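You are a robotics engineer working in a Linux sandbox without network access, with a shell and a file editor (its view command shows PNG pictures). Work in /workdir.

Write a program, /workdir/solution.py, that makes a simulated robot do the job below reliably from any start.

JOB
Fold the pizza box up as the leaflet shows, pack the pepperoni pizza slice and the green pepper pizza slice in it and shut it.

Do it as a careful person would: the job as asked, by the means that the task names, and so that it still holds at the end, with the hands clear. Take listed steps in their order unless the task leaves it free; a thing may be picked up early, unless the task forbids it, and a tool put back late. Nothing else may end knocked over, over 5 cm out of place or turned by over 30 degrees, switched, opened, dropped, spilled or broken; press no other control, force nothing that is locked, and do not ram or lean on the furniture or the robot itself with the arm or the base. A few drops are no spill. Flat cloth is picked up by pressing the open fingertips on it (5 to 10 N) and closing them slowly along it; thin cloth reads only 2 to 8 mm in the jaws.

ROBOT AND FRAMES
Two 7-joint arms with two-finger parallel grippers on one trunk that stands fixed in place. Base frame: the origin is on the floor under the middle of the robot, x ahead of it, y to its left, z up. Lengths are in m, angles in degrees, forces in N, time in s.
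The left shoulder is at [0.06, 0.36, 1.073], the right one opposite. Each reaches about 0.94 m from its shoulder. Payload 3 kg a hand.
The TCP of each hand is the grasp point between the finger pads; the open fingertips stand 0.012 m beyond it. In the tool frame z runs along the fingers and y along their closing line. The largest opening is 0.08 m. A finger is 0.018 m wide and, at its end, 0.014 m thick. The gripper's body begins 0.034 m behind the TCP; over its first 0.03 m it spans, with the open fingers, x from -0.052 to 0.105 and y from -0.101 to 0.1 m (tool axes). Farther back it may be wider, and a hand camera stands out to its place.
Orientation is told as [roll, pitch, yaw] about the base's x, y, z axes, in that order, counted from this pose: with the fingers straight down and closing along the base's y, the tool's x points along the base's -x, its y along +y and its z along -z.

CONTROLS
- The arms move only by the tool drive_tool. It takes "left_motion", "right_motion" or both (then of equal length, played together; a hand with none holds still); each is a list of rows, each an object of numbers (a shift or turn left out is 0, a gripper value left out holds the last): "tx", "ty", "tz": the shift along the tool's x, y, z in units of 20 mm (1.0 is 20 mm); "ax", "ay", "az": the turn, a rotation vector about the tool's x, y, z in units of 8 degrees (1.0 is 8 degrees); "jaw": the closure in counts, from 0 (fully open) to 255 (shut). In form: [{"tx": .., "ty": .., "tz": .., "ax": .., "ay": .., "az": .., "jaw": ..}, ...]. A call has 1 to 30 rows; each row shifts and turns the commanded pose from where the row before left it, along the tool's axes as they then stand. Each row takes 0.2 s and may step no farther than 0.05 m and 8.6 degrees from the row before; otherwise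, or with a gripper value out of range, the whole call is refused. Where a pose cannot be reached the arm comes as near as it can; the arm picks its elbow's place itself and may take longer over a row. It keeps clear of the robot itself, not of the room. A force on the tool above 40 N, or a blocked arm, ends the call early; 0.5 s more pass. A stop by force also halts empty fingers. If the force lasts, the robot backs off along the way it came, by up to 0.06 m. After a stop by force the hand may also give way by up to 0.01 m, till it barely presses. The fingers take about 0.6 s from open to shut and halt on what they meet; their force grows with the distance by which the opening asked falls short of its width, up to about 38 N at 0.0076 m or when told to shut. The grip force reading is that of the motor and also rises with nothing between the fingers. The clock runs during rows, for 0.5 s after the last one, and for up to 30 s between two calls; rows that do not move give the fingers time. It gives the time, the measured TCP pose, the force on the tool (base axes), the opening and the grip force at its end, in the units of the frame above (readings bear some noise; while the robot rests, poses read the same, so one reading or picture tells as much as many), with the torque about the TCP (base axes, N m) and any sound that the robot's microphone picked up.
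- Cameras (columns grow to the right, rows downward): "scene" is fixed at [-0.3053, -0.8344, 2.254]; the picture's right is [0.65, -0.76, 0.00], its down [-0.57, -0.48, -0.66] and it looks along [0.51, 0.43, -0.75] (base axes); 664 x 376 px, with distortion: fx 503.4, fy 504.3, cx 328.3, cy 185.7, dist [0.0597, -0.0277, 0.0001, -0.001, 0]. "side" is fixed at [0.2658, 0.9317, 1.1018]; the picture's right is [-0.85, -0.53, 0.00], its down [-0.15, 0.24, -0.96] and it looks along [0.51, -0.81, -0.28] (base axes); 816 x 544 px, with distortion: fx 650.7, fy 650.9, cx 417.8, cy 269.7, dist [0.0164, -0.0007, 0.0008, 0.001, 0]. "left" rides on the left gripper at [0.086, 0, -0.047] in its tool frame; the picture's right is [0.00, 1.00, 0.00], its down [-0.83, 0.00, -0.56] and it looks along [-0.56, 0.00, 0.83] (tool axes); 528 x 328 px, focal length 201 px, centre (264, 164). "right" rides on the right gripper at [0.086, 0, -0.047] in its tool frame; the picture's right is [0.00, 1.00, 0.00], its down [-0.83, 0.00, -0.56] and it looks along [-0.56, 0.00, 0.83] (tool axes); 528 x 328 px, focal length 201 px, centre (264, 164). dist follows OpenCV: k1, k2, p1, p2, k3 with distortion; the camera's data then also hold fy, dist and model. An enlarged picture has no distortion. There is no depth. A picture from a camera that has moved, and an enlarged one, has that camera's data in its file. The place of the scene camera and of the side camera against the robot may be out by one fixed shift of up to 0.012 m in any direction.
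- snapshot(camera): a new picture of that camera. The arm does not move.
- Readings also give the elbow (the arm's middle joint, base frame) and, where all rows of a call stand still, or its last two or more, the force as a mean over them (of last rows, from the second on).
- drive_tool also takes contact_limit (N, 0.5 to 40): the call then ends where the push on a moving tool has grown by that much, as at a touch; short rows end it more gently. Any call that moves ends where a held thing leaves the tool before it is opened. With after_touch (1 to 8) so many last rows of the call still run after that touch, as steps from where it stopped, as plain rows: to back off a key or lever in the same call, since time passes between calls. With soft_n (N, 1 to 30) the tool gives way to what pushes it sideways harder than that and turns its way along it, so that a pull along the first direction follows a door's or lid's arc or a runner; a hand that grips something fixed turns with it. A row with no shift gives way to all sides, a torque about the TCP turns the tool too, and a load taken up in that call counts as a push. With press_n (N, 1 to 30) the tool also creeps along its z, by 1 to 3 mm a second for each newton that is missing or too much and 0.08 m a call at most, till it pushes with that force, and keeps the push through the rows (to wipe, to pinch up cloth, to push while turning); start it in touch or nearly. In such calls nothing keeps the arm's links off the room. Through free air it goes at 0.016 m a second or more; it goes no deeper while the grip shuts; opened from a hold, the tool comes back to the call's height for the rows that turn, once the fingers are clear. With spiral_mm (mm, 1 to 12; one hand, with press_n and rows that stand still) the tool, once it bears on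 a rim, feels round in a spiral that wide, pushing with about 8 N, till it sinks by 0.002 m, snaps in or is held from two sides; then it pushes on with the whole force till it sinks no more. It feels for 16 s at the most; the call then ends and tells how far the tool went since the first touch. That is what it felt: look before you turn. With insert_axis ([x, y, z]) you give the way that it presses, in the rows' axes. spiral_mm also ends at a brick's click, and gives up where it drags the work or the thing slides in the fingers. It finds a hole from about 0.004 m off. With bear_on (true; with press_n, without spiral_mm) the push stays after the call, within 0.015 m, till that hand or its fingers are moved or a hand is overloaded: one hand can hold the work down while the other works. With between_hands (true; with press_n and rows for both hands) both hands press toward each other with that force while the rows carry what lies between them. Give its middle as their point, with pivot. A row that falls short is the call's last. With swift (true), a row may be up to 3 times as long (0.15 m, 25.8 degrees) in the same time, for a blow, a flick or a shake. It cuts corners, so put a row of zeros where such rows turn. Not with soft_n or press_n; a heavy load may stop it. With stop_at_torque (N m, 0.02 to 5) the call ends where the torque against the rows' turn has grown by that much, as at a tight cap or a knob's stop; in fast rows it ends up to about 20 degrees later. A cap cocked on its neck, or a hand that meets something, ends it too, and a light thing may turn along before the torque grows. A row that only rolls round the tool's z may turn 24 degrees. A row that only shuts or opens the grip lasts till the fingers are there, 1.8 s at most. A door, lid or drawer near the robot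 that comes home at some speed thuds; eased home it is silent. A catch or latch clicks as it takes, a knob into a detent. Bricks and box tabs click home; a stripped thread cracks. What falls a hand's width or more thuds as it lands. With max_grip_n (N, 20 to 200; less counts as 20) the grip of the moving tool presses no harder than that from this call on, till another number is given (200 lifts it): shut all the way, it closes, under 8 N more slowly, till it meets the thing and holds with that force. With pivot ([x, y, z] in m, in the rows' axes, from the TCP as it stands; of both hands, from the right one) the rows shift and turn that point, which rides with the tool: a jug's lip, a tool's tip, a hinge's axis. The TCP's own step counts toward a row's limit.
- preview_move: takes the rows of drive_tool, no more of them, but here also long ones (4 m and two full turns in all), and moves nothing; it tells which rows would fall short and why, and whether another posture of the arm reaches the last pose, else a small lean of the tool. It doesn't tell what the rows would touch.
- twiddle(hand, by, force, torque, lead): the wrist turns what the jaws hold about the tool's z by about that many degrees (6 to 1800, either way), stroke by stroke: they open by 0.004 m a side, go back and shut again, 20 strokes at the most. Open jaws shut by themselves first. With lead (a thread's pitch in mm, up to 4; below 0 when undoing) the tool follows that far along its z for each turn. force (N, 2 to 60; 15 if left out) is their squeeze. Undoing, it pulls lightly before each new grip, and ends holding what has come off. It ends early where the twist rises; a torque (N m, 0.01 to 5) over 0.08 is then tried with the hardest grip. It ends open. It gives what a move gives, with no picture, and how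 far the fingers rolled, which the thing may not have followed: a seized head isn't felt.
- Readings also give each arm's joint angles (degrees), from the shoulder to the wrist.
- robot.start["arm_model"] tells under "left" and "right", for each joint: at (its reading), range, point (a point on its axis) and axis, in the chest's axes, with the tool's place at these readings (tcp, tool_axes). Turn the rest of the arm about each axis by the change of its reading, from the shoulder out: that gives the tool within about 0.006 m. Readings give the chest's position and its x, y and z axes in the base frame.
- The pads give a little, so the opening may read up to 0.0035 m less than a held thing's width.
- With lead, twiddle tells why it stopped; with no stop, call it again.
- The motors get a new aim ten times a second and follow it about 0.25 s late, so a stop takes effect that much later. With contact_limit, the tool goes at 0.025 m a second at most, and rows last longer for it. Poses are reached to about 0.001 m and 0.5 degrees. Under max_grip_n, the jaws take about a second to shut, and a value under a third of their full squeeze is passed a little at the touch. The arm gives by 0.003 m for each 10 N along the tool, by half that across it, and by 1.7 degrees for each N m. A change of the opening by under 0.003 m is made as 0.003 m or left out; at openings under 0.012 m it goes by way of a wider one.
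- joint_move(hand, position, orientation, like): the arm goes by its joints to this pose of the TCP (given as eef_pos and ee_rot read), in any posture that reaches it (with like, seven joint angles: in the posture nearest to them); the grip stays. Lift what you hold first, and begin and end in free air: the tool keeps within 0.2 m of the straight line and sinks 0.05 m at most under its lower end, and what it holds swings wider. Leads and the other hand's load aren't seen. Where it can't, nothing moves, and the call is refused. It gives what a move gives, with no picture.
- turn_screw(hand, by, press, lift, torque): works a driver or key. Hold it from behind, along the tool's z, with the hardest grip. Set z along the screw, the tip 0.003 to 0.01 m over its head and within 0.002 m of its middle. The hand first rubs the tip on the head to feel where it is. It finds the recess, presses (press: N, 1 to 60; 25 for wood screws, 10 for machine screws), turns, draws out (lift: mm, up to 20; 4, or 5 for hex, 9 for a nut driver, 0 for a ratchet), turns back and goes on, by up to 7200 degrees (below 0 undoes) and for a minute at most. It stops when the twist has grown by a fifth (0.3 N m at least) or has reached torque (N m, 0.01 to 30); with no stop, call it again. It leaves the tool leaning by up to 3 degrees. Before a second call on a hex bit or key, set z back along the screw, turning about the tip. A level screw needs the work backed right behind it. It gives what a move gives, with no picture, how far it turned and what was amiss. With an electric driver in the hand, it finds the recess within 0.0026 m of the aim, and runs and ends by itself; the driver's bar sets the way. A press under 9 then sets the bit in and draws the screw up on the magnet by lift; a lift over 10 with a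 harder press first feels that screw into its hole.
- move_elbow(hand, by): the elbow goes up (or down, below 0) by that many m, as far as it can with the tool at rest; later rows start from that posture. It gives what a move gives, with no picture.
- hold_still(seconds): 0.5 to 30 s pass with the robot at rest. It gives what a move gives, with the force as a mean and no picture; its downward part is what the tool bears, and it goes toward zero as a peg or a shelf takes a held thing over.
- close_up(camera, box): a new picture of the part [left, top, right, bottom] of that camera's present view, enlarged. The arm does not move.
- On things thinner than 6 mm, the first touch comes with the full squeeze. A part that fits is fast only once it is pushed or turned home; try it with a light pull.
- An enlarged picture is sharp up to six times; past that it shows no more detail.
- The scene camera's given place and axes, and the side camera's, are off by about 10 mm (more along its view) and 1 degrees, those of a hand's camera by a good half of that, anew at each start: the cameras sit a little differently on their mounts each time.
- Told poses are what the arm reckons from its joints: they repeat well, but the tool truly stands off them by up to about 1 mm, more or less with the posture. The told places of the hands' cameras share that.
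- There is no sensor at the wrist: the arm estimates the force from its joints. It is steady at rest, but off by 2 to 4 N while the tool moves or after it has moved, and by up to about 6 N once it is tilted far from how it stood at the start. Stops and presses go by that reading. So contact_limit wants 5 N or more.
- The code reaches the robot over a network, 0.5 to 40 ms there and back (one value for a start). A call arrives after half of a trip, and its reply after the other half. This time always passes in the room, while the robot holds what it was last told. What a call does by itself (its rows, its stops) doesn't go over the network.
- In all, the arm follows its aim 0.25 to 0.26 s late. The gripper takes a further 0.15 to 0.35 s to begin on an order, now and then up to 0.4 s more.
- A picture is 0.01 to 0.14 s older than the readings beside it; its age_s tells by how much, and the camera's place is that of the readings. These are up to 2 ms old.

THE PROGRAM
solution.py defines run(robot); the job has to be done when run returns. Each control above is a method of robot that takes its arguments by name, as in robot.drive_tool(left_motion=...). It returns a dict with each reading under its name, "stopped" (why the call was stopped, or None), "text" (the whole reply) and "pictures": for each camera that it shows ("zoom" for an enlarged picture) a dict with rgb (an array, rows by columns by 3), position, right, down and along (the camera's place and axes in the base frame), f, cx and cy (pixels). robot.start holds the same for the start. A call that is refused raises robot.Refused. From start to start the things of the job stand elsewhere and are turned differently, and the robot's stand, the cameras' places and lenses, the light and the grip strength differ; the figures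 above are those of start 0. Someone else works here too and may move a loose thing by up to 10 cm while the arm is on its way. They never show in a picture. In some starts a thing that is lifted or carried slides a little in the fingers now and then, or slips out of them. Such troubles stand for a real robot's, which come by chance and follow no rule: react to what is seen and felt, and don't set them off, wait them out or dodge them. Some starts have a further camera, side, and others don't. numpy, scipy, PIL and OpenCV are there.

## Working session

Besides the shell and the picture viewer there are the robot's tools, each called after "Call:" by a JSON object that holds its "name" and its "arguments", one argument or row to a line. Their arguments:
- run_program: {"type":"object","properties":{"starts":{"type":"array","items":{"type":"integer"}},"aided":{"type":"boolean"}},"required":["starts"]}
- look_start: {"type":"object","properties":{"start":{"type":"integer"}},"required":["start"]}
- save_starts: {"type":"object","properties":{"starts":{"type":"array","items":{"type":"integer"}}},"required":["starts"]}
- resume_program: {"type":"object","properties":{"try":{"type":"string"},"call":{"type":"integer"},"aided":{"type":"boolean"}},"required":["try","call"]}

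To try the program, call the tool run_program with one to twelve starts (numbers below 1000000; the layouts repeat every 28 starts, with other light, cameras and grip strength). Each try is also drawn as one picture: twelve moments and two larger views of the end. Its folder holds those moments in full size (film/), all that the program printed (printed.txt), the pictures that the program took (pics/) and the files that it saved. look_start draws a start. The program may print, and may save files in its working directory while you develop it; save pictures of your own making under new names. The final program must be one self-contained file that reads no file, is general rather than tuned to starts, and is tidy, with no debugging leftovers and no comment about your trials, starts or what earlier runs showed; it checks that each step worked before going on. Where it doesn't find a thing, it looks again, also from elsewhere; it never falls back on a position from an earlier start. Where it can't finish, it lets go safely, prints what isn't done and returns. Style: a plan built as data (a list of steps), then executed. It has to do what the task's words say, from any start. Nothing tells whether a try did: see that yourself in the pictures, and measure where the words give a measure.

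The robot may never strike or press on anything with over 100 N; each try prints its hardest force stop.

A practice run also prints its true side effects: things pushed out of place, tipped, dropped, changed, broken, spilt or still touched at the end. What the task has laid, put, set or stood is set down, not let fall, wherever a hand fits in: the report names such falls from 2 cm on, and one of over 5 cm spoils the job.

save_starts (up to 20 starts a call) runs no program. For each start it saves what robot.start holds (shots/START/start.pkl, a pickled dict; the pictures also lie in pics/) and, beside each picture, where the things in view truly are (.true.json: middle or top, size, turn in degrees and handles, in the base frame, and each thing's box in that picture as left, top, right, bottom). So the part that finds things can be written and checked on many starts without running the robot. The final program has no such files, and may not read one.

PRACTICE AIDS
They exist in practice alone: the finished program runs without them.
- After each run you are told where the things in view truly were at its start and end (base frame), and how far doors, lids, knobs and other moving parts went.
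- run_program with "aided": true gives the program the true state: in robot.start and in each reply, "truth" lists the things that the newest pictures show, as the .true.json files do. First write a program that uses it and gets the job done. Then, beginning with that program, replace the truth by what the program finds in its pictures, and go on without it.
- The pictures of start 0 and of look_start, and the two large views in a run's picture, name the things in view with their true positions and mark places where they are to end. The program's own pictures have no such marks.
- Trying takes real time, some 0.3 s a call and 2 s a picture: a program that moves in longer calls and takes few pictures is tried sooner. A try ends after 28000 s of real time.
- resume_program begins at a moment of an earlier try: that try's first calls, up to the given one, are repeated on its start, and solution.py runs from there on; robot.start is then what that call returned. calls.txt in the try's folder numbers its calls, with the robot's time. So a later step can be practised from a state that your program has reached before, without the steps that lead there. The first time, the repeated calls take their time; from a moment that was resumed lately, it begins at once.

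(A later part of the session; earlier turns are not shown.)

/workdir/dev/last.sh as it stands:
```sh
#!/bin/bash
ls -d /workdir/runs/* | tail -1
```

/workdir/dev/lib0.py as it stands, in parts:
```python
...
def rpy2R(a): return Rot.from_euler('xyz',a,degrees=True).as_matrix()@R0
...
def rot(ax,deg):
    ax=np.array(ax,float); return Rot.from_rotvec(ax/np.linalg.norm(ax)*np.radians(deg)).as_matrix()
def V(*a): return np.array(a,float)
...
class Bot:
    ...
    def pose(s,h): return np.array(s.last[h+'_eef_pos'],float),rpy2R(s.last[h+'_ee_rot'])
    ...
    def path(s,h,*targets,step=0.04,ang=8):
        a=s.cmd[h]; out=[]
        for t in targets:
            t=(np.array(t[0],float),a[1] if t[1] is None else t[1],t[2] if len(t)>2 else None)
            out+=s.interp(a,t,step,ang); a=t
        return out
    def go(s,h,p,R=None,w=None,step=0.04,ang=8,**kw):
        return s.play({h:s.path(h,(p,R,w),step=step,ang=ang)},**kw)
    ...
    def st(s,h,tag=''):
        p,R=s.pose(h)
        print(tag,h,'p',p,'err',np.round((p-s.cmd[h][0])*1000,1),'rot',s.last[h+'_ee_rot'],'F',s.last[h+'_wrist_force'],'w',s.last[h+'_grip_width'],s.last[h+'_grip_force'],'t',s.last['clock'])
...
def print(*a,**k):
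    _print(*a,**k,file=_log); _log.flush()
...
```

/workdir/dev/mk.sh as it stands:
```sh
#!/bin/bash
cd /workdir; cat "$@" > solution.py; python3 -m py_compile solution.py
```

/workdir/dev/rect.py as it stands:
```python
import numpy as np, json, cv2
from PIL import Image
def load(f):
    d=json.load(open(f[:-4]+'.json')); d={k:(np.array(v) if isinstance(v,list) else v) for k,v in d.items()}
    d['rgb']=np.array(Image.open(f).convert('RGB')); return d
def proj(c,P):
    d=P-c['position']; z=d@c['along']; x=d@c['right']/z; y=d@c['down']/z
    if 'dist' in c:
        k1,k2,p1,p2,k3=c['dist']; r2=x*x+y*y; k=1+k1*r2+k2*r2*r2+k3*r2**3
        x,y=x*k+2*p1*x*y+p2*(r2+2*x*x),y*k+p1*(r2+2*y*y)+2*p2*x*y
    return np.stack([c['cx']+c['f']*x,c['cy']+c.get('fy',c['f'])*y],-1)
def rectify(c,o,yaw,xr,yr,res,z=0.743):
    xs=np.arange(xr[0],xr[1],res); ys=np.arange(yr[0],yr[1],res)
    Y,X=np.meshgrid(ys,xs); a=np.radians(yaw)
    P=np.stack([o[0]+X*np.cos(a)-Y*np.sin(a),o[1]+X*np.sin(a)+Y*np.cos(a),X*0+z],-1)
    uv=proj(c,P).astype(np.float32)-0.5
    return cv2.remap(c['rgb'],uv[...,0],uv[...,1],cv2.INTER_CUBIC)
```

Call:
{"name": "resume_program", "arguments": {
  "try": "runs/015_start1",
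  "call": 28,
  "aided": true
}}

```text
start 1: the program ran to its end; ended at 172 s after 47 calls; force stops 0; side effects: pizza box is still touched; picture: runs/017_start1/film.png
truly, at the start (base frame, m): pizza box middle [0.642, 0.087, 0.741], turned -3.0 degrees; pepperoni pizza slice middle [0.618, -0.292, 0.761], turned -115.0 degrees; pizza box inside top [0.642, 0.088, 0.743], turned -3.0 degrees; green pepper pizza slice middle [0.759, -0.367, 0.761], turned -120.0 degrees; pizza box left back ear middle [0.532, 0.212, 0.741], turned to 0.0 degrees (shut 90.0, open 0.0); pizza box back wall middle [0.648, 0.207, 0.741], turned to -0.0 degrees (shut 90.0, open 0.0); pizza box left side middle [0.526, 0.092, 0.741], turned to 0.0 degrees (shut 90.0, open 0.0); pizza box left lid wing middle [0.548, 0.331, 0.741], turned to 0.0 degrees (shut 90.0, open 0.0); pizza box lid middle [0.653, 0.323, 0.741], turned to 0.0 degrees (shut 90.0, open 0.0); pizza box right back ear middle [0.763, 0.201, 0.741], turned to 0.0 degrees (shut 90.0, open 0.0); pizza box right side middle [0.757, 0.081, 0.741], turned to 0.0 degrees (shut 90.0, open 0.0); pizza box left front ear middle [0.521, -0.03, 0.741], turned to -0.0 degrees (shut 90.0, open 0.0); serving board middle [0.688, -0.329, 0.746], turned -118.0 degrees; pizza box front wall middle [0.636, -0.034, 0.741], turned to -0.0 degrees (shut 90.0, open 0.0); pizza box wall top middle [0.635, -0.061, 0.741], turned to -0.0 degrees (shut 90.0, open 0.0); pizza box right lid wing middle [0.759, 0.321, 0.741], turned to 0.0 degrees (shut 90.0, open 0.0)
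truly, at the end (base frame, m): pizza box middle [0.541, 0.085, 0.741], turned -8.0 degrees; pepperoni pizza slice middle [0.618, -0.292, 0.761], turned -115.0 degrees; pizza box inside top [0.541, 0.087, 0.743], turned -8.0 degrees; green pepper pizza slice middle [0.759, -0.367, 0.761], turned -120.0 degrees; pizza box front wall middle [0.524, -0.034, 0.742], turned to 0.4 degrees (shut 90.0, open 0.0); pizza box left back ear middle [0.449, 0.213, 0.766], turned to -40.4 degrees (shut 90.0, open 0.0); pizza box wall top middle [0.52, -0.061, 0.742], turned to -0.0 degrees (shut 90.0, open 0.0); pizza box left side middle [0.45, 0.098, 0.766], turned to 91.1 degrees (shut 90.0, open 0.0); pizza box back wall middle [0.557, 0.205, 0.742], turned to 0.1 degrees (shut 90.0, open 0.0); pizza box inner wall middle [0.517, -0.088, 0.742], turned to -0.0 degrees (shut 90.0, open 0.0); pizza box left front ear middle [0.416, -0.014, 0.766], turned to -40.4 degrees (shut 90.0, open 0.0); pizza box right front ear middle [0.638, -0.052, 0.742], turned to 1.2 degrees (shut 90.0, open 0.0); pizza box right side middle [0.655, 0.07, 0.742], turned to 0.1 degrees (shut 90.0, open 0.0); pizza box left lid wing middle [0.469, 0.337, 0.742], turned to 0.0 degrees (shut 90.0, open 0.0); pizza box lid middle [0.573, 0.32, 0.742], turned to -0.2 degrees (shut 90.0, open 0.0); pizza box right back ear middle [0.671, 0.189, 0.742], turned to 0.2 degrees (shut 90.0, open 0.0)
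truly, parts that move: pizza box left back ear turns from 90 (shut) to 0 (open) degrees: 0 at the start, -78.8 to 0.2 on the way, -40.4 at the end; pizza box back wall turns from 90 (shut) to 0 (open) degrees: -0 at the start, -1 to 0.2 on the way, 0.1 at the end; pizza box left side turns from 90 (shut) to 0 (open) degrees: 0 at the start, 0 to 162.2 on the way, 91.1 at the end; pizza box left lid wing turns from 90 (shut) to 0 (open) degrees: 0 at the start, 0 to 0 on the way, 0 at the end; pizza box lid turns from 90 (shut) to 0 (open) degrees: 0 at the start, -0.2 to 0.2 on the way, -0.2 at the end; pizza box right back ear turns from 90 (shut) to 0 (open) degrees: 0 at the start, 0 to 0.2 on the way, 0.2 at the end; pizza box right side turns from 90 (shut) to 0 (open) degrees: 0 at the start, 0 to 0.2 on the way, 0.1 at the end; pizza box left front ear turns from 90 (shut) to 0 (open) degrees: -0 at the start, -78.9 to -0 on the way, -40.4 at the end
```

```bash
cd /workdir; d=$(dev/last.sh); cat $d/log.txt | cut -c1-150
```

```text
 right p [0.5313 0.0193 0.7572] err [-0.2 -0.2  5.9] rot [-19.1, 0.5, 176.1] F [-7.2, -6.2, 31.6] w 0.0094 0.0 t 47.2
(60, array([-3.1, -0.3, -4.6]), array([-1.2,  1.1, -0.9])) [0.534, 0.085, 0.743] -5.0 1 55.4
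(20, array([-0.5, -2.1,  0.2]), array([0.2, 1.1, 0.3])) [0.534, 0.085, 0.741] -5.0 0 28.3
(60, array([-5. , -1. , -3.4]), array([-1.5,  1.2, -1.5])) [0.535, 0.086, 0.742] -5.0 0 59.1
(20, array([ 0. , -1.2, -0.6]), array([0. , 1.3, 0.5])) [0.537, 0.086, 0.741] -6.0 0 33.3
(90, array([-3. ,  1. , -1.2]), array([-1. ,  1.8, -0.6])) [0.537, 0.086, 0.741] -6.0 0 87.8
(35, array([-1.8, -0.8, -0.3]), array([-0.6,  0.5, -0.4])) [0.537, 0.086, 0.741] -6.0 0 42.5
(90, array([-3. ,  0.7, -2.1]), array([-1.2,  1. , -0.7])) [0.537, 0.086, 0.741] -6.0 0 88.4
(35, array([-0.3,  0. ,  0.6]), array([-0.3, -0. ,  0.3])) [0.537, 0.086, 0.741] -6.0 0 44.8
(110, array([-3.8,  1.7,  1. ]), array([-1.6,  1.1, -0.3])) [0.537, 0.086, 0.741] -6.0 0 106.7
(45, array([-1.3,  0.1, -0.2]), array([ 0.8,  0.6, -0.4])) [0.538, 0.086, 0.741] -6.0 0 52.5
(130, array([-4.8,  1.1,  2.9]), array([-0.9,  1.4,  0.6])) [0.538, 0.086, 0.741] -7.0 0 134.7
(55, array([-0.2, -0.8, -0.1]), array([0.6, 0.3, 0.1])) [0.538, 0.086, 0.741] -7.0 0 67.9
(150, array([-11.7,   2.7,  12.2]), array([-3.1,  1.3,  3.6])) [0.539, 0.086, 0.741] -7.0 0 145.4
(65, array([ 0.8,  0.6, -0.5]), array([0.7, 0.4, 0.3])) [0.539, 0.086, 0.741] -7.0 0 76.4
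(170, array([-11.1,   3.7,  17. ]), array([-2.7,  1. ,  5.6])) [0.54, 0.086, 0.741] -8.0 0 160.9
(70, array([-0.9,  0.3, -0.5]), array([-1. ,  0.8, -0.2])) [0.54, 0.086, 0.741] -8.0 0 85.6
(180, array([-15.5,   6.4,  32. ]), array([-3.3,  1. , 11.5])) [0.541, 0.085, 0.741] -8.0 0 162.2
(70, array([-1. ,  0.3, -0.8]), array([-0.3,  0.7,  0.5])) [0.541, 0.085, 0.741] -8.0 0 91.1
later [0.541, 0.085, 0.741] -8.0 0 91.1
 right p [0.535  0.0208 0.7573] err [3.5 1.3 6. ] rot [-19.5, 1.0, 176.2] F [1.9, -1.4, 27.7] w 0.0082 0.2 t 141.7
```

```bash
cd /workdir; cat > dev/e5.py <<'E'
def run(robot):
    b=Bot(robot); sc=robot.start['pictures']['scene']
    # right camera looks along +y, level
    Rr=rot(Z,90)@rpy2R([0,-56,0])
    b.go('right',V(0.5,-0.2,1.0),Rr); b.st('right')
    out=[]
    for yaw in (0,-90,-180):
        b.go('left',V(0.5,0.15,0.92),rpy2R([0,0,yaw]),0.06); b.st('left')
        p=robot.close_up(camera='right',box=[150,60,378,220])['pictures']['zoom']
        out.append((p,b.pose('left')))
    pickle.dump(out,open('hand.pkl','wb'))
E
dev/mk.sh dev/lib0.py dev/e5.py
```

```text
(no output)
```

Call:
{"name": "run_program", "arguments": {
  "starts": [1]
}}

```text
start 1: the program ran to its end; ended at 10 s after 7 calls; force stops 0; side effects: none; picture: runs/018_start1/film.png
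truly, at the start (base frame, m): pizza box middle [0.642, 0.087, 0.741], turned -3.0 degrees; pepperoni pizza slice middle [0.618, -0.292, 0.761], turned -115.0 degrees; pizza box inside top [0.642, 0.088, 0.743], turned -3.0 degrees; green pepper pizza slice middle [0.759, -0.367, 0.761], turned -120.0 degrees; pizza box left back ear middle [0.532, 0.212, 0.741], turned to 0.0 degrees (shut 90.0, open 0.0); pizza box back wall middle [0.648, 0.207, 0.741], turned to -0.0 degrees (shut 90.0, open 0.0); pizza box left side middle [0.526, 0.092, 0.741], turned to 0.0 degrees (shut 90.0, open 0.0); pizza box left lid wing middle [0.548, 0.331, 0.741], turned to 0.0 degrees (shut 90.0, open 0.0); pizza box lid middle [0.653, 0.323, 0.741], turned to 0.0 degrees (shut 90.0, open 0.0); pizza box right back ear middle [0.763, 0.201, 0.741], turned to 0.0 degrees (shut 90.0, open 0.0); pizza box right side middle [0.757, 0.081, 0.741], turned to 0.0 degrees (shut 90.0, open 0.0); pizza box left front ear middle [0.521, -0.03, 0.741], turned to -0.0 degrees (shut 90.0, open 0.0); serving board middle [0.688, -0.329, 0.746], turned -118.0 degrees; pizza box front wall middle [0.636, -0.034, 0.741], turned to -0.0 degrees (shut 90.0, open 0.0); pizza box wall top middle [0.635, -0.061, 0.741], turned to -0.0 degrees (shut 90.0, open 0.0); pizza box right lid wing middle [0.759, 0.321, 0.741], turned to 0.0 degrees (shut 90.0, open 0.0)
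truly, at the end (base frame, m): pizza box middle [0.642, 0.087, 0.741], turned -3.0 degrees; pepperoni pizza slice middle [0.618, -0.292, 0.761], turned -115.0 degrees; pizza box inside top [0.642, 0.088, 0.743], turned -3.0 degrees; green pepper pizza slice middle [0.759, -0.367, 0.761], turned -120.0 degrees; pizza box left side middle [0.526, 0.092, 0.741], turned to 0.0 degrees (shut 90.0, open 0.0); pizza box left back ear middle [0.532, 0.212, 0.741], turned to 0.0 degrees (shut 90.0, open 0.0); pizza box back wall middle [0.648, 0.207, 0.741], turned to -0.0 degrees (shut 90.0, open 0.0); pizza box left front ear middle [0.521, -0.03, 0.741], turned to -0.0 degrees (shut 90.0, open 0.0); pizza box left lid wing middle [0.548, 0.331, 0.741], turned to 0.0 degrees (shut 90.0, open 0.0); pizza box front wall middle [0.636, -0.034, 0.741], turned to -0.0 degrees (shut 90.0, open 0.0); pizza box lid middle [0.653, 0.323, 0.741], turned to 0.0 degrees (shut 90.0, open 0.0); pizza box wall top middle [0.635, -0.061, 0.741], turned to -0.0 degrees (shut 90.0, open 0.0); pizza box inner wall middle [0.633, -0.088, 0.741], turned to 0.0 degrees (shut 90.0, open 0.0); pizza box right side middle [0.757, 0.081, 0.741], turned to 0.0 degrees (shut 90.0, open 0.0); pizza box right back ear middle [0.763, 0.201, 0.741], turned to 0.0 degrees (shut 90.0, open 0.0); serving board middle [0.688, -0.329, 0.746], turned -118.0 degrees
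truly, parts that move: pizza box left back ear turns from 90 (shut) to 0 (open) degrees: 0 at the start, 0 to 0 on the way, 0 at the end; pizza box back wall turns from 90 (shut) to 0 (open) degrees: -0 at the start, -0 to -0 on the way, -0 at the end; pizza box left side turns from 90 (shut) to 0 (open) degrees: 0 at the start, 0 to 0 on the way, 0 at the end; pizza box left lid wing turns from 90 (shut) to 0 (open) degrees: 0 at the start, 0 to 0 on the way, 0 at the end; pizza box lid turns from 90 (shut) to 0 (open) degrees: 0 at the start, 0 to 0 on the way, 0 at the end; pizza box right back ear turns from 90 (shut) to 0 (open) degrees: 0 at the start, 0 to 0 on the way, 0 at the end; pizza box right side turns from 90 (shut) to 0 (open) degrees: 0 at the start, 0 to 0 on the way, 0 at the end; pizza box left front ear turns from 90 (shut) to 0 (open) degrees: -0 at the start, -0 to -0 on the way, -0 at the end
```

```bash
cd /workdir; d=$(dev/last.sh); cat $d/log.txt | cut -c1-150; python3 - $d <<'E'
import sys; sys.path.insert(0,'/workdir/dev')
from rect import *
import pickle
ims=[]
for c,(p,R) in pickle.load(open(sys.argv[1]+'/hand.pkl','rb')):
    res=0.0006
    X,Zz=np.meshgrid(np.arange(-0.14,0.14,res),np.arange(0.2,-0.03,-res))
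    P=np.stack([p[0]+X,p[1]+0*X,p[2]-0.012+Zz],-1)
    uv=proj(c,P).astype(np.float32)-0.5
    im=cv2.remap(c['rgb'],uv[...,0],uv[...,1],cv2.INTER_CUBIC)
    for x in range(-120,121,20):
        u=int((x/1000+0.14)/res); cv2.line(im,(u,0),(u,im.shape[0]),(255,0,0) if x%100==0 else (255,160,160),1)
    for z in range(0,200,20):
        u=int((0.2-z/1000)/res); cv2.line(im,(0,u),(im.shape[1],u),(255,0,0) if z%100==0 else (255,160,160),1)
    ims.append(im)
Image.fromarray(np.hstack(ims)).save('/workdir/dev/a.png')
E
```

```text
 right p [ 0.4998 -0.199   1.0006] err [-0.2  1.   0.6] rot [-0.1, -56.1, 90.2] F [1.5, 1.6, -0.8] w 0.08 0.0 t 3.3
 left p [0.4995 0.15   0.9195] err [-0.5  0.  -0.5] rot [0.1, 0.0, 0.1] F [0.3, -0.1, 0.2] w 0.0601 0.0 t 4.6
 left p [0.5001 0.1504 0.92  ] err [0.1 0.4 0. ] rot [-0.2, 0.1, -90.3] F [-0.3, -0.3, 0.5] w 0.0601 0.0 t 7.5
 left p [0.4999 0.1504 0.9198] err [-0.1  0.4 -0.2] rot [0.0, 0.1, 179.7] F [-0.2, 0.6, -0.3] w 0.0601 0.1 t 10.5
```

View /workdir/dev/a.png

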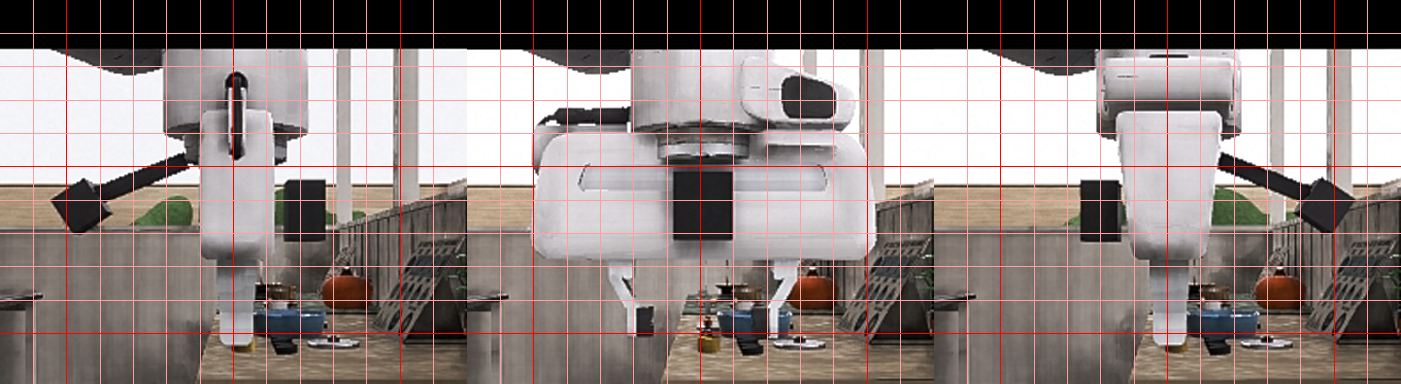

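```bash
cd /workdir; ls; ls dev; cat dev/lib0.py; cat dev/mk.sh dev/last.sh
```

```text
__pycache__
dev
pics
runs
shots
solution.py
start0
a.png
b.png
e1.py
e2.py
e3.py
e4.py
e5.py
last.sh
lib0.py
mk.sh
rect.py
summ.py
tile.py
import numpy as np, pickle, time, json
import cv2
from PIL import Image
from scipy.spatial.transform import Rotation as Rot
R0=np.diag([-1.,1.,-1.])
def rpy2R(a): return Rot.from_euler('xyz',a,degrees=True).as_matrix()@R0
def R2rpy(R): return Rot.from_matrix(R@R0).as_euler('xyz',degrees=True)
def rot(ax,deg):
    ax=np.array(ax,float); return Rot.from_rotvec(ax/np.linalg.norm(ax)*np.radians(deg)).as_matrix()
def V(*a): return np.array(a,float)
def jaw(w): return float(np.clip(255*(1-w/0.08),0,255))
class Bot:
    def __init__(s,robot):
        s.r=robot; s.last=robot.start; s.T={}; s.cmd={}; s.n=0
        s.take(robot.start)
        if 'left_eef_pos' not in robot.start: s.take(robot.hold_still(seconds=0.5))
        for h in('left','right'): s.cmd[h]=s.pose(h)
    def take(s,r):
        if 'left_eef_pos' in r: s.last=r
        for t in r.get('truth',[]) or []: s.T[t['name'].replace('pizza box ','')]=t
        return r
    def pose(s,h): return np.array(s.last[h+'_eef_pos'],float),rpy2R(s.last[h+'_ee_rot'])
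    def F(s,h): return np.array(s.last[h+'_wrist_force'])
    def rows(s,h,wps):
        p,R=s.cmd[h]; out=[]
        for w in wps:
            q,Q=w[0],w[1]
            t=R.T@(q-p)/0.02; a=np.degrees(Rot.from_matrix(R.T@Q).as_rotvec())/8
            row=dict(tx=t[0],ty=t[1],tz=t[2],ax=a[0],ay=a[1],az=a[2])
            row={k:round(float(v),5) for k,v in row.items()}
            if len(w)>2 and w[2] is not None: row['jaw']=jaw(w[2])
            out.append(row); p,R=q,Q
        return out
    def interp(s,a,b,step=0.04,ang=8,n=None):
        rv=Rot.from_matrix(a[1].T@b[1]).as_rotvec()
        if n is None: n=max(1,int(np.ceil(np.linalg.norm(b[0]-a[0])/step)),int(np.ceil(np.degrees(np.linalg.norm(rv))/ang)))
        j=b[2] if len(b)>2 else None
        return [(a[0]+(b[0]-a[0])*k/n,a[1]@Rot.from_rotvec(rv*k/n).as_matrix(),j) for k in range(1,n+1)]
    def play(s,paths,**kw):
        n=max(len(v) for v in paths.values())
        paths={h:list(v)+[v[-1]]*(n-len(v)) for h,v in paths.items()}
        for i in range(0,n,30):
            args={h+'_motion':s.rows(h,v[i:i+30]) for h,v in paths.items()}
            r=s.take(s.r.drive_tool(**args,**kw))
            for h,v in paths.items(): s.cmd[h]=tuple(v[i:i+30][-1][:2])
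            if r['stopped']:
                print('STOP',r['stopped'][:90]); s.n+=1
                if s.n>6: raise SystemExit
                for h in paths: s.cmd[h]=s.pose(h)
                break
        return r
    def path(s,h,*targets,step=0.04,ang=8):
        a=s.cmd[h]; out=[]
        for t in targets:
            t=(np.array(t[0],float),a[1] if t[1] is None else t[1],t[2] if len(t)>2 else None)
            out+=s.interp(a,t,step,ang); a=t
        return out
    def go(s,h,p,R=None,w=None,step=0.04,ang=8,**kw):
        return s.play({h:s.path(h,(p,R,w),step=step,ang=ang)},**kw)
    def zoom(s,cam,P,rad,pic):
        P=np.array(P); d=P-pic['position']; z=d@pic['along']
        u=pic['cx']+pic['f']*(d@pic['right'])/z; v=pic['cy']+pic['f']*(d@pic['down'])/z; r=pic['f']*rad/z
        H,W=pic['rgb'].shape[:2]; ru=r*W/H
        return s.take(s.r.close_up(camera=cam,box=[int(max(0,u-ru)),int(max(0,v-r)),int(min(W,u+ru)),int(min(H,v+r))]))['pictures']['zoom']
    def st(s,h,tag=''):
        p,R=s.pose(h)
        print(tag,h,'p',p,'err',np.round((p-s.cmd[h][0])*1000,1),'rot',s.last[h+'_ee_rot'],'F',s.last[h+'_wrist_force'],'w',s.last[h+'_grip_width'],s.last[h+'_grip_force'],'t',s.last['clock'])
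    def angles(s,tag=''):
        print(tag,'box',s.T['pizza box']['centre'],s.T['pizza box']['yaw'],s.T['pizza box']['tilt'],{k:t['now'] for k,t in s.T.items() if 'now' in t and abs(t['now'])>0.5})
class Frame:
    def __init__(s,c,yaw,z=0.74):
        s.o=V(c[0],c[1],z); s.yaw=yaw; s.R=rot([0,0,1],yaw)
    def P(s,u,v,z): return s.o+s.R@V(u,v,z)/1000
    def O(s,yaw,*tilts):
        R=rot([0,0,1],yaw)@R0
        for ax,d in tilts: R=rot(ax,d)@R
        return s.R@R
    def inv(s,p): return s.R.T@(p-s.o)*1000
def tip(P,R,off):
    return P-R@V(*off)/1000
U,W,Z=V(1,0,0),V(0,1,0),V(0,0,1)
_log=open('log.txt','w')
_print=print
def print(*a,**k):
    _print(*a,**k,file=_log); _log.flush()
np.set_printoptions(suppress=True,linewidth=200,precision=4)
def trueframe(b):
    # least squares from pivots that ride on the base
    M={'pizza box':(0,0),'right side':(91.5,0),'left side':(-91.5,0),'front wall':(0,-96.5),'back wall':(0,96.5)}
    A=[];Q=[]
    for k,m in M.items():
        if k in b.T: A.append(np.array(m)/1000);Q.append(b.T[k].get('pivot',b.T[k]['centre'])[:2])
    A=np.array(A);Q=np.array(Q);a=A-A.mean(0);q=Q-Q.mean(0)
    th=np.arctan2((a[:,0]*q[:,1]-a[:,1]*q[:,0]).sum(),(a*q).sum())
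    c=Q.mean(0)-rot(Z,np.degrees(th))[:2,:2]@A.mean(0)
    return Frame(c,np.degrees(th))
#!/bin/bash
cd /workdir; cat "$@" > solution.py; python3 -m py_compile solution.py
#!/bin/bash
ls -d /workdir/runs/* | tail -1
```

```bash
cd /workdir; cat dev/summ.py; cat dev/rect.py; cat dev/tile.py; cat dev/e4.py; cat shots/1/pics/*scene*.true.json | head -c 5000
```

```text
import json,glob,pickle,numpy as np
for s in range(28):
    T={}
    for f in glob.glob(f'shots/{s}/pics/*.true.json'):
        for t in json.load(open(f))['things']: T[t['name']]=t
    d=pickle.load(open(f'shots/{s}/start.pkl','rb'))
    b=T['pizza box']
    print(s,'box',b['centre'],b['size'],b['yaw'],'side' in d['pictures'], d['left_eef_pos'],d['right_eef_pos'],d['chest position'])
    for n in T:
        if 'slice' in n or 'pizza box' not in n: print('     ',n,T[n].get('centre'),T[n].get('size'),T[n].get('yaw'))
    print('     ',len(T), T['pizza box inside']['size'])
import numpy as np, json, cv2
from PIL import Image
def load(f):
    d=json.load(open(f[:-4]+'.json')); d={k:(np.array(v) if isinstance(v,list) else v) for k,v in d.items()}
    d['rgb']=np.array(Image.open(f).convert('RGB')); return d
def proj(c,P):
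    d=P-c['position']; z=d@c['along']; x=d@c['right']/z; y=d@c['down']/z
    if 'dist' in c:
        k1,k2,p1,p2,k3=c['dist']; r2=x*x+y*y; k=1+k1*r2+k2*r2*r2+k3*r2**3
        x,y=x*k+2*p1*x*y+p2*(r2+2*x*x),y*k+p1*(r2+2*y*y)+2*p2*x*y
    return np.stack([c['cx']+c['f']*x,c['cy']+c.get('fy',c['f'])*y],-1)
def rectify(c,o,yaw,xr,yr,res,z=0.743):
    xs=np.arange(xr[0],xr[1],res); ys=np.arange(yr[0],yr[1],res)
    Y,X=np.meshgrid(ys,xs); a=np.radians(yaw)
    P=np.stack([o[0]+X*np.cos(a)-Y*np.sin(a),o[1]+X*np.sin(a)+Y*np.cos(a),X*0+z],-1)
    uv=proj(c,P).astype(np.float32)-0.5
    return cv2.remap(c['rgb'],uv[...,0],uv[...,1],cv2.INTER_CUBIC)
import sys
from PIL import Image
# tile.py cols width files...
cols=int(sys.argv[1]); w=int(sys.argv[2]); fs=sys.argv[3:]
ims=[Image.open(f).convert('RGB') for f in fs]
ims=[i.resize((w,int(i.size[1]*w/i.size[0])),Image.LANCZOS) for i in ims]
h=max(i.size[1] for i in ims); rows=(len(ims)+cols-1)//cols
W=Image.new('RGB',(w*cols,h*rows))
from PIL import ImageDraw
d=ImageDraw.Draw(W)
for k,i in enumerate(ims):
    W.paste(i,(w*(k%cols),h*(k//cols))); d.text((w*(k%cols)+2,h*(k//cols)+2),fs[k].split('/')[-1][:-4],fill=(255,255,0))
W.save('/workdir/dev/a.png')
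def run(robot):
    b=Bot(robot); sc=b.take(robot.snapshot(camera='scene'))['pictures']['scene']
    def look(tag):
        b.zoom('scene',B.P(-50,0,30),0.15,sc); print(tag,b.T['pizza box']['centre'],b.T['pizza box']['yaw'],b.T['pizza box']['tilt'],b.T['left side']['now'])
    B=trueframe(b)
    Rr=B.O(180,(U,20)); o=(0,0,12)
    b.go('right',B.P(0,0,40)); b.go('right',tip(B.P(5,-60,20),Rr,o),Rr,0.01)
    b.go('right',tip(B.P(5,-60,12),Rr,o),step=0.003)
    b.go('right',tip(B.P(5,-60,0),Rr,o),step=0.001); b.st('right')
    Rl=B.O(-90,(W,-28)); off=(0,-40,12); v=75
    b.go('left',tip(B.P(-170,v,60),Rl,off),Rl,0.08)
    b.go('left',tip(B.P(-160,v,-10),Rl,off))
    b.go('left',tip(B.P(-135,v,-10),Rl,off),step=0.01)
    def ori(th): return B.O(-90,(W,-28+np.clip((th-30)/60,0,1)*28))
    def at(th,L=40):
        t=np.radians(th); R=ori(th)
        off=(0,-40-14*np.clip((th-110)/40,0,0.5),12)
        return tip(B.P(-91.5-L*np.cos(t)-1.5*np.sin(t),v,1.5+L*np.sin(t)-1.5*np.cos(t)),R,off),R
    cur=-10
    for th in (60,20,60,'w',20,90,35,90,35,110,45,130,55,150,65,170,70,180,70):
        if th=='w': robot.hold_still(seconds=30); continue
        b.play({'left':[at(t) for t in np.linspace(cur,th,int(abs(th-cur)/6)+2)[1:]]}); cur=th
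        look((th,b.F('left'),np.round((b.pose('left')[0]-b.cmd['left'][0])*1000,1)))
        B=trueframe(b)
    robot.hold_still(seconds=30)
    look('later'); b.st('right')
{"time_s": 0.0, "things": [{"name": "pizza box", "centre": [0.642, 0.087, 0.741], "size": [0.183, 0.193, 0.003], "yaw": -3.0, "tilt": 0, "foot_top_z": [0.74, 0.743], "box": [287, 195, 389, 260]}, {"name": "pepperoni pizza slice", "centre": [0.618, -0.292, 0.761], "size": [0.054, 0.13, 0.018], "yaw": -115.0, "tilt": 0, "foot_top_z": [0.752, 0.77], "box": [395, 146, 435, 173]}, {"name": "pizza box inside", "top": [0.642, 0.088, 0.743], "size": [0.156, 0.156], "yaw": -3.0}, {"name": "green pepper pizza slice", "centre": [0.759, -0.367, 0.761], "size": [0.054, 0.13, 0.018], "yaw": -120.0, "tilt": 0, "foot_top_z": [0.752, 0.77], "box": [370, 124, 404, 148]}, {"name": "pizza box left back ear", "centre": [0.532, 0.212, 0.741], "handles": [[0.543, 0.232, 0.741]], "moves": "turns", "axis": [1.0, -0.05, 0.0], "pivot": [0.53, 0.185, 0.741], "now": 0.0, "shut_open": [90.0, 0.0], "box": [332, 259, 361, 280]}, {"name": "pizza box back wall", "centre": [0.648, 0.207, 0.741], "moves": "turns", "axis": [1.0, -0.05, 0.0], "pivot": [0.647, 0.183, 0.741], "now": -0.0, "shut_open": [90.0, 0.0], "box": [273, 229, 344, 272]}, {"name": "pizza box left side", "centre": [0.526, 0.092, 0.741], "moves": "turns", "axis": [0.05, 1.0, 0.0], "pivot": [0.551, 0.091, 0.741], "now": 0.0, "shut_open": [90.0, 0.0], "box": [345, 220, 404, 268]}, {"name": "pizza box left lid wing", "centre": [0.548, 0.331, 0.741], "handles": [[0.535, 0.342, 0.741]], "moves": "turns", "axis": [0.05, 1.0, 0.0], "pivot": [0.566, 0.327, 0.741], "now": 0.0, "shut_open": [90.0, 0.0], "box": [279, 272, 333, 323]}, {"name": "pizza box lid", "centre": [0.653, 0.323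, 0.741], "moves": "turns", "axis": [1.0, -0.05, 0.0], "pivot": [0.649, 0.231, 0.741], "now": 0.0, "shut_open": [90.0, 0.0], "box": [218, 239, 331, 321]}, {"name": "pizza box right back ear", "centre": [0.763, 0.201, 0.741], "handles": [[0.76, 0.222, 0.741]], "moves": "turns", "axis": [1.0, -0.05, 0.0], "pivot": [0.763, 0.174, 0.741], "now": 0.0, "shut_open": [90.0, 0.0], "box": [262, 221, 286, 239]}, {"name": "pizza box right side", "centre": [0.757, 0.081, 0.741], "moves": "turns", "axis": [-0.05, -1.0, 0.0], "pivot": [0.733, 0.082, 0.741], "now": 0.0, "shut_open": [90.0, 0.0], "box": [273, 189, 332, 229]}, {"name": "pizza box left front ear", "centre": [0.521, -0.03, 0.741], "handles": [[0.529, -0.053, 0.741]], "moves": "turns", "axis": [-1.0, 0.05, 0.0], "pivot": [0.521, -0.001, 0.741], "now": -0.0, "shut_open": [90.0, 0.0], "box": [389, 210, 412, 227]}, {"name": "serving board", "centre": [0.688, -0.329, 0.746], "size": [0.1, 0.33, 0.012], "yaw": -118.0, "tilt": 0, "foot_top_z": [0.74, 0.752], "box": [365, 126, 443, 182]}, {"name": "pizza box front wall", "centre": [0.636, -0.034, 0.741], "moves": "turns", "axis": [-1.0, 0.05, 0.0], "pivot": [0.637, -0.01, 0.741], "now": -0.0, "shut_open": [90.0, 0.0], "box": [333, 187, 399, 220]}, {"name": "pizza box wall top", "centre": [0.635, -0.061, 0.741], "moves": "turns", "axis": [-1.0, 0.05, 0.0], "pivot": [0.635, -0.058, 0.741], "now": -0.0, "shut_open": [90.0, 0.0], "box": [344, 187, 398, 211]}, {"name": "pizza box right lid wing", "centre": [0.759, 0.321, 0.741], "handles": [[0.773, 0.331, 0.741]], "moves": "turns", "axis": [-0.05, -1.0, 0.0], "pivot": [0.74, 0.318, 0.741], "now": 0.0, "shut_open": [90.0, 0.0], "box": [214, 239, 272, 280]}]}
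```

View /workdir/start0/pics/000_side.png

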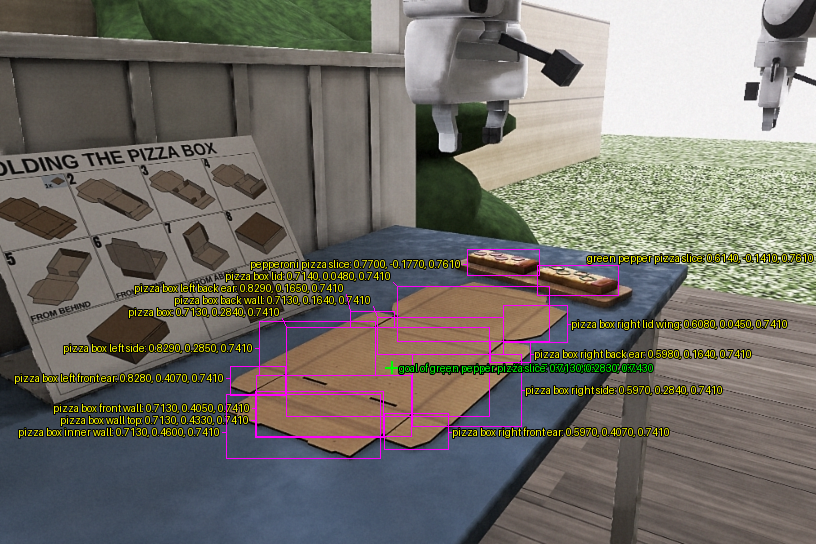

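```bash
cd /workdir; python3 - <<'E'
import json,glob,pickle,numpy as np
for s in range(28):
    T={}
    for f in glob.glob(f'shots/{s}/pics/*.true.json'):
        for t in json.load(open(f))['things']: T[t['name']]=t
    d=pickle.load(open(f'shots/{s}/start.pkl','rb'))
    b=T['pizza box']; sb=T['serving board']; lf=[v for k,v in T.items() if 'leaf' in k]
    print(s,b['centre'][:2],b['yaw'],'S' if 'side' in d['pictures'] else '-', 'board',sb['centre'][:2],sb['yaw'],'lf',[(l['centre'][:2],l['yaw']) for l in lf], [ (T[k]['centre'][:2],T[k]['yaw']) for k in T if 'slice' in k])
E
ls runs; ls runs/018_start1; ls pics | head
```

```text
003_start1
004_start1
005_start1
006_start1
007_start1
008_start1
009_start1
010_start1
011_start1
012_start1
013_start1
014_start1
015_start1
016_start1
017_start1
018_start1
calls.txt
film
film.png
hand.pkl
log.txt
pics
printed.txt
solution.pyTraceback (most recent call last):
  File "<stdin>", line 7, in <module>
KeyError: 'serving board'
```

```bash
cd /workdir; python3 - <<'E'
import json,glob,pickle,numpy as np
for s in range(28):
    T={}
    for f in glob.glob(f'shots/{s}/pics/*.true.json'):
        for t in json.load(open(f))['things']: T[t['name']]=t
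    d=pickle.load(open(f'shots/{s}/start.pkl','rb'))
    b=T['pizza box']; sb=T.get('serving board',dict(centre=[0,0],yaw=None)); lf=[v for k,v in T.items() if 'leaf' in k]
    print(s,b['centre'][:2],b['yaw'],'S' if 'side' in d['pictures'] else '-', 'board',sb['centre'][:2],sb['yaw'],'lf',[(l['centre'][:2],l['yaw']) for l in lf], [ (T[k]['centre'][:2],T[k]['yaw']) for k in T if 'slice' in k])
E
python3 -c "
import pickle;d=pickle.load(open('/workdir/shots/1/start.pkl','rb'));print(d.keys());print(d['arm_model'])"; ls /workdir/pics | head -30; cat runs/018_start1/printed.txt | tail -40
```

```text
0 [0.713, 0.284] -180.0 S board [0, 0] None lf [] [([0.77, -0.177], 80.0), ([0.614, -0.141], 75.0)]
1 [0.642, 0.087] -3.0 S board [0.688, -0.329] -118.0 lf [] [([0.618, -0.292], -115.0), ([0.759, -0.367], -120.0)]
2 [0.731, 0.213] -8.0 S board [0.756, -0.231] -75.0 lf [] [([0.679, -0.252], -72.0), ([0.833, -0.21], -77.0)]
3 [0.7, 0.198] -8.0 S board [0, 0] None lf [] [([0.737, -0.217], -95.0), ([0.896, -0.24], -100.0)]
4 [0.681, 0.253] 29.0 S board [0.773, -0.056] -91.0 lf [] [([0.693, -0.055], -88.0), ([0.853, -0.057], -93.0)]
5 [0.66, 0.252] -19.0 S board [0, 0] None lf [] [([0.703, -0.234], -13.0), ([0.747, -0.08], -18.0)]
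6 [0.691, 0.119] 36.0 S board [0.764, -0.208] -49.0 lf [] [([0.704, -0.26], -46.0), ([0.825, -0.156], -51.0)]
7 [0.629, 0.203] 28.0 S board [0.795, -0.123] 139.0 lf [] [([0.847, -0.062], 142.0), ([0.743, -0.183], 137.0)]
8 [0.691, 0.179] -9.0 S board [0.76, -0.293] 85.0 lf [] [([0.84, -0.3], 88.0), ([0.681, -0.286], 83.0)]
9 [0.651, 0.179] -22.0 S board [0.678, -0.201] 43.0 lf [] [([0.733, -0.26], 46.0), ([0.624, -0.143], 41.0)]
10 [0.714, 0.093] 0.0 S board [0.78, -0.201] -96.0 lf [] [([0.701, -0.193], -93.0), ([0.86, -0.209], -98.0)]
11 [0.692, 0.393] 8.0 S board [0.799, -0.16] 148.0 lf [] [([0.841, -0.092], 151.0), ([0.756, -0.227], 146.0)]
12 [0.723, 0.166] -1.0 S board [0.659, -0.252] 141.0 lf [] [([0.71, -0.19], 144.0), ([0.609, -0.314], 139.0)]
13 [0.649, 0.226] 24.0 S board [0, 0] None lf [] [([0.865, -0.125], 123.0), ([0.726, -0.205], 118.0)]
14 [0.616, 0.098] 17.0 S board [0, 0] None lf [] [([0.901, -0.168], 141.0), ([0.793, -0.287], 136.0)]
15 [0.615, 0.07] -13.0 S board [0, 0] None lf [] [([0.801, -0.428], 32.0), ([0.723, -0.288], 27.0)]
16 [0.571, 0.301] -8.0 S board [0.713, -0.06] 72.0 lf [] [([0.789, -0.085], 75.0), ([0.637, -0.034], 70.0)]
17 [0.635, 0.232] 22.0 S board [0, 0] None lf [] [([0.685, -0.181], -30.0), ([0.773, -0.047], -35.0)]
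18 [0.653, 0.084] -8.0 S board [0, 0] None lf [] [([0.705, -0.428], 20.0), ([0.658, -0.275], 15.0)]
19 [0.687, 0.23] -5.0 S board [0, 0] None lf [] [([0.906, -0.234], 62.0), ([0.77, -0.151], 57.0)]
20 [0.64, 0.282] 9.0 S board [0, 0] None lf [] [([0.783, -0.066], -168.0), ([0.809, -0.224], -173.0)]
21 [0.644, 0.249] 3.0 S board [0, 0] None lf [] [([0.862, -0.058], 175.0), ([0.839, -0.216], 170.0)]
22 [0.682, 0.236] 4.0 S board [0.674, -0.161] -139.0 lf [] [([0.621, -0.101], -136.0), ([0.727, -0.221], -141.0)]
23 [0.7, 0.11] -7.0 S board [0, 0] None lf [] [([0.913, -0.218], 90.0), ([0.753, -0.211], 85.0)]
24 [0.616, 0.134] -3.0 S board [0.595, -0.265] -2.0 lf [] [([0.591, -0.345], 1.0), ([0.598, -0.185], -4.0)]
25 [0.703, 0.151] 0.0 S board [0.674, -0.123] 86.0 lf [] [([0.754, -0.128], 89.0), ([0.594, -0.118], 84.0)]
26 [0.699, 0.178] 38.0 S board [0.74, -0.164] -63.0 lf [] [([0.668, -0.2], -60.0), ([0.812, -0.129], -65.0)]
27 [0.663, 0.161] 3.0 S board [0.707, -0.138] 118.0 lf [] [([0.778, -0.101], 121.0), ([0.636, -0.175], 116.0)]
dict_keys(['stopped', 'text', 'clock', 'left_eef_pos', 'left_ee_rot', 'left_wrist_force', 'left_torque', 'left_grip_width', 'left_grip_force', 'left_joint angles', 'left_elbow', 'right_eef_pos', 'right_ee_rot', 'right_wrist_force', 'right_torque', 'right_grip_width', 'right_grip_force', 'right_joint angles', 'right_elbow', 'chest position', 'chest axes', 'pictures', 'arm_model'])
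{'left': {'at': [14.64, 2.99, 5.86, 122.74, -0.44, 54.37, 20.79], 'range': [[-164.0, 164.0], [-99.0, 99.0], [-164.0, 164.0], [6.0, 174.0], [-164.0, 164.0], [-33.0, 179.0], [-209.0, 119.0]], 'point': [[0.06, 0.36, 0.0], [0.06, 0.36, 0.0], [0.0759, 0.3558, 0.3156], [0.1531, 0.327, 0.3113], [0.49, 0.2001, 0.1541], [0.49, 0.2001, 0.1541], [0.5721, 0.1691, 0.047]], 'axis': [[0.0, 0.0, -1.0], [0.2528, 0.9675, 0.0], [-0.0504, 0.0132, -0.9986], [0.3502, 0.9367, -0.0053], [-0.7594, 0.2872, 0.5838], [0.3544, 0.9351, 0.0009], [0.001, -0.0014, 1.0]], 'slides': [False, False, False, False, False, False, False], 'tcp': [0.572, 0.1692, -0.053], 'tool_axes': [[-1.0, -0.0006, 0.001], [-0.0006, 1.0, 0.0014], [-0.001, 0.0014, -1.0]]}, 'right': {'at': [-2.19, -13.45, 0.11, 136.86, 0.07, 56.68, -2.16], 'range': [[-164.0, 164.0], [-99.0, 99.0], [-164.0, 164.0], [6.0, 174.0], [-164.0, 164.0], [-33.0, 179.0], [-209.0, 119.0]], 'point': [[0.06, -0.36, 0.0], [0.06, -0.36, 0.0], [-0.0134, -0.3572, 0.3073], [0.0667, -0.3601, 0.3265], [0.4325, -0.3735, 0.184], [0.4325, -0.3735, 0.184], [0.5203, -0.3767, 0.0768]], 'axis': [[0.0, 0.0, 1.0], [0.0383, 0.9993, 0.0], [-0.2324, 0.0089, 0.9726], [0.0364, 0.9993, -0.0004], [0.8342, -0.0307, -0.5506], [0.0371, 0.9993, 0.0006], [-0.0015, 0.0006, -1.0]], 'slides': [False, False, False, False, False, False, False], 'tcp': [0.5201, -0.3766, -0.0232], 'tool_axes': [[-1.0, -0.0005, 0.0015], [-0.0005, 1.0, 0.0006], [-0.0015, 0.0006, -1.0]]}}
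```

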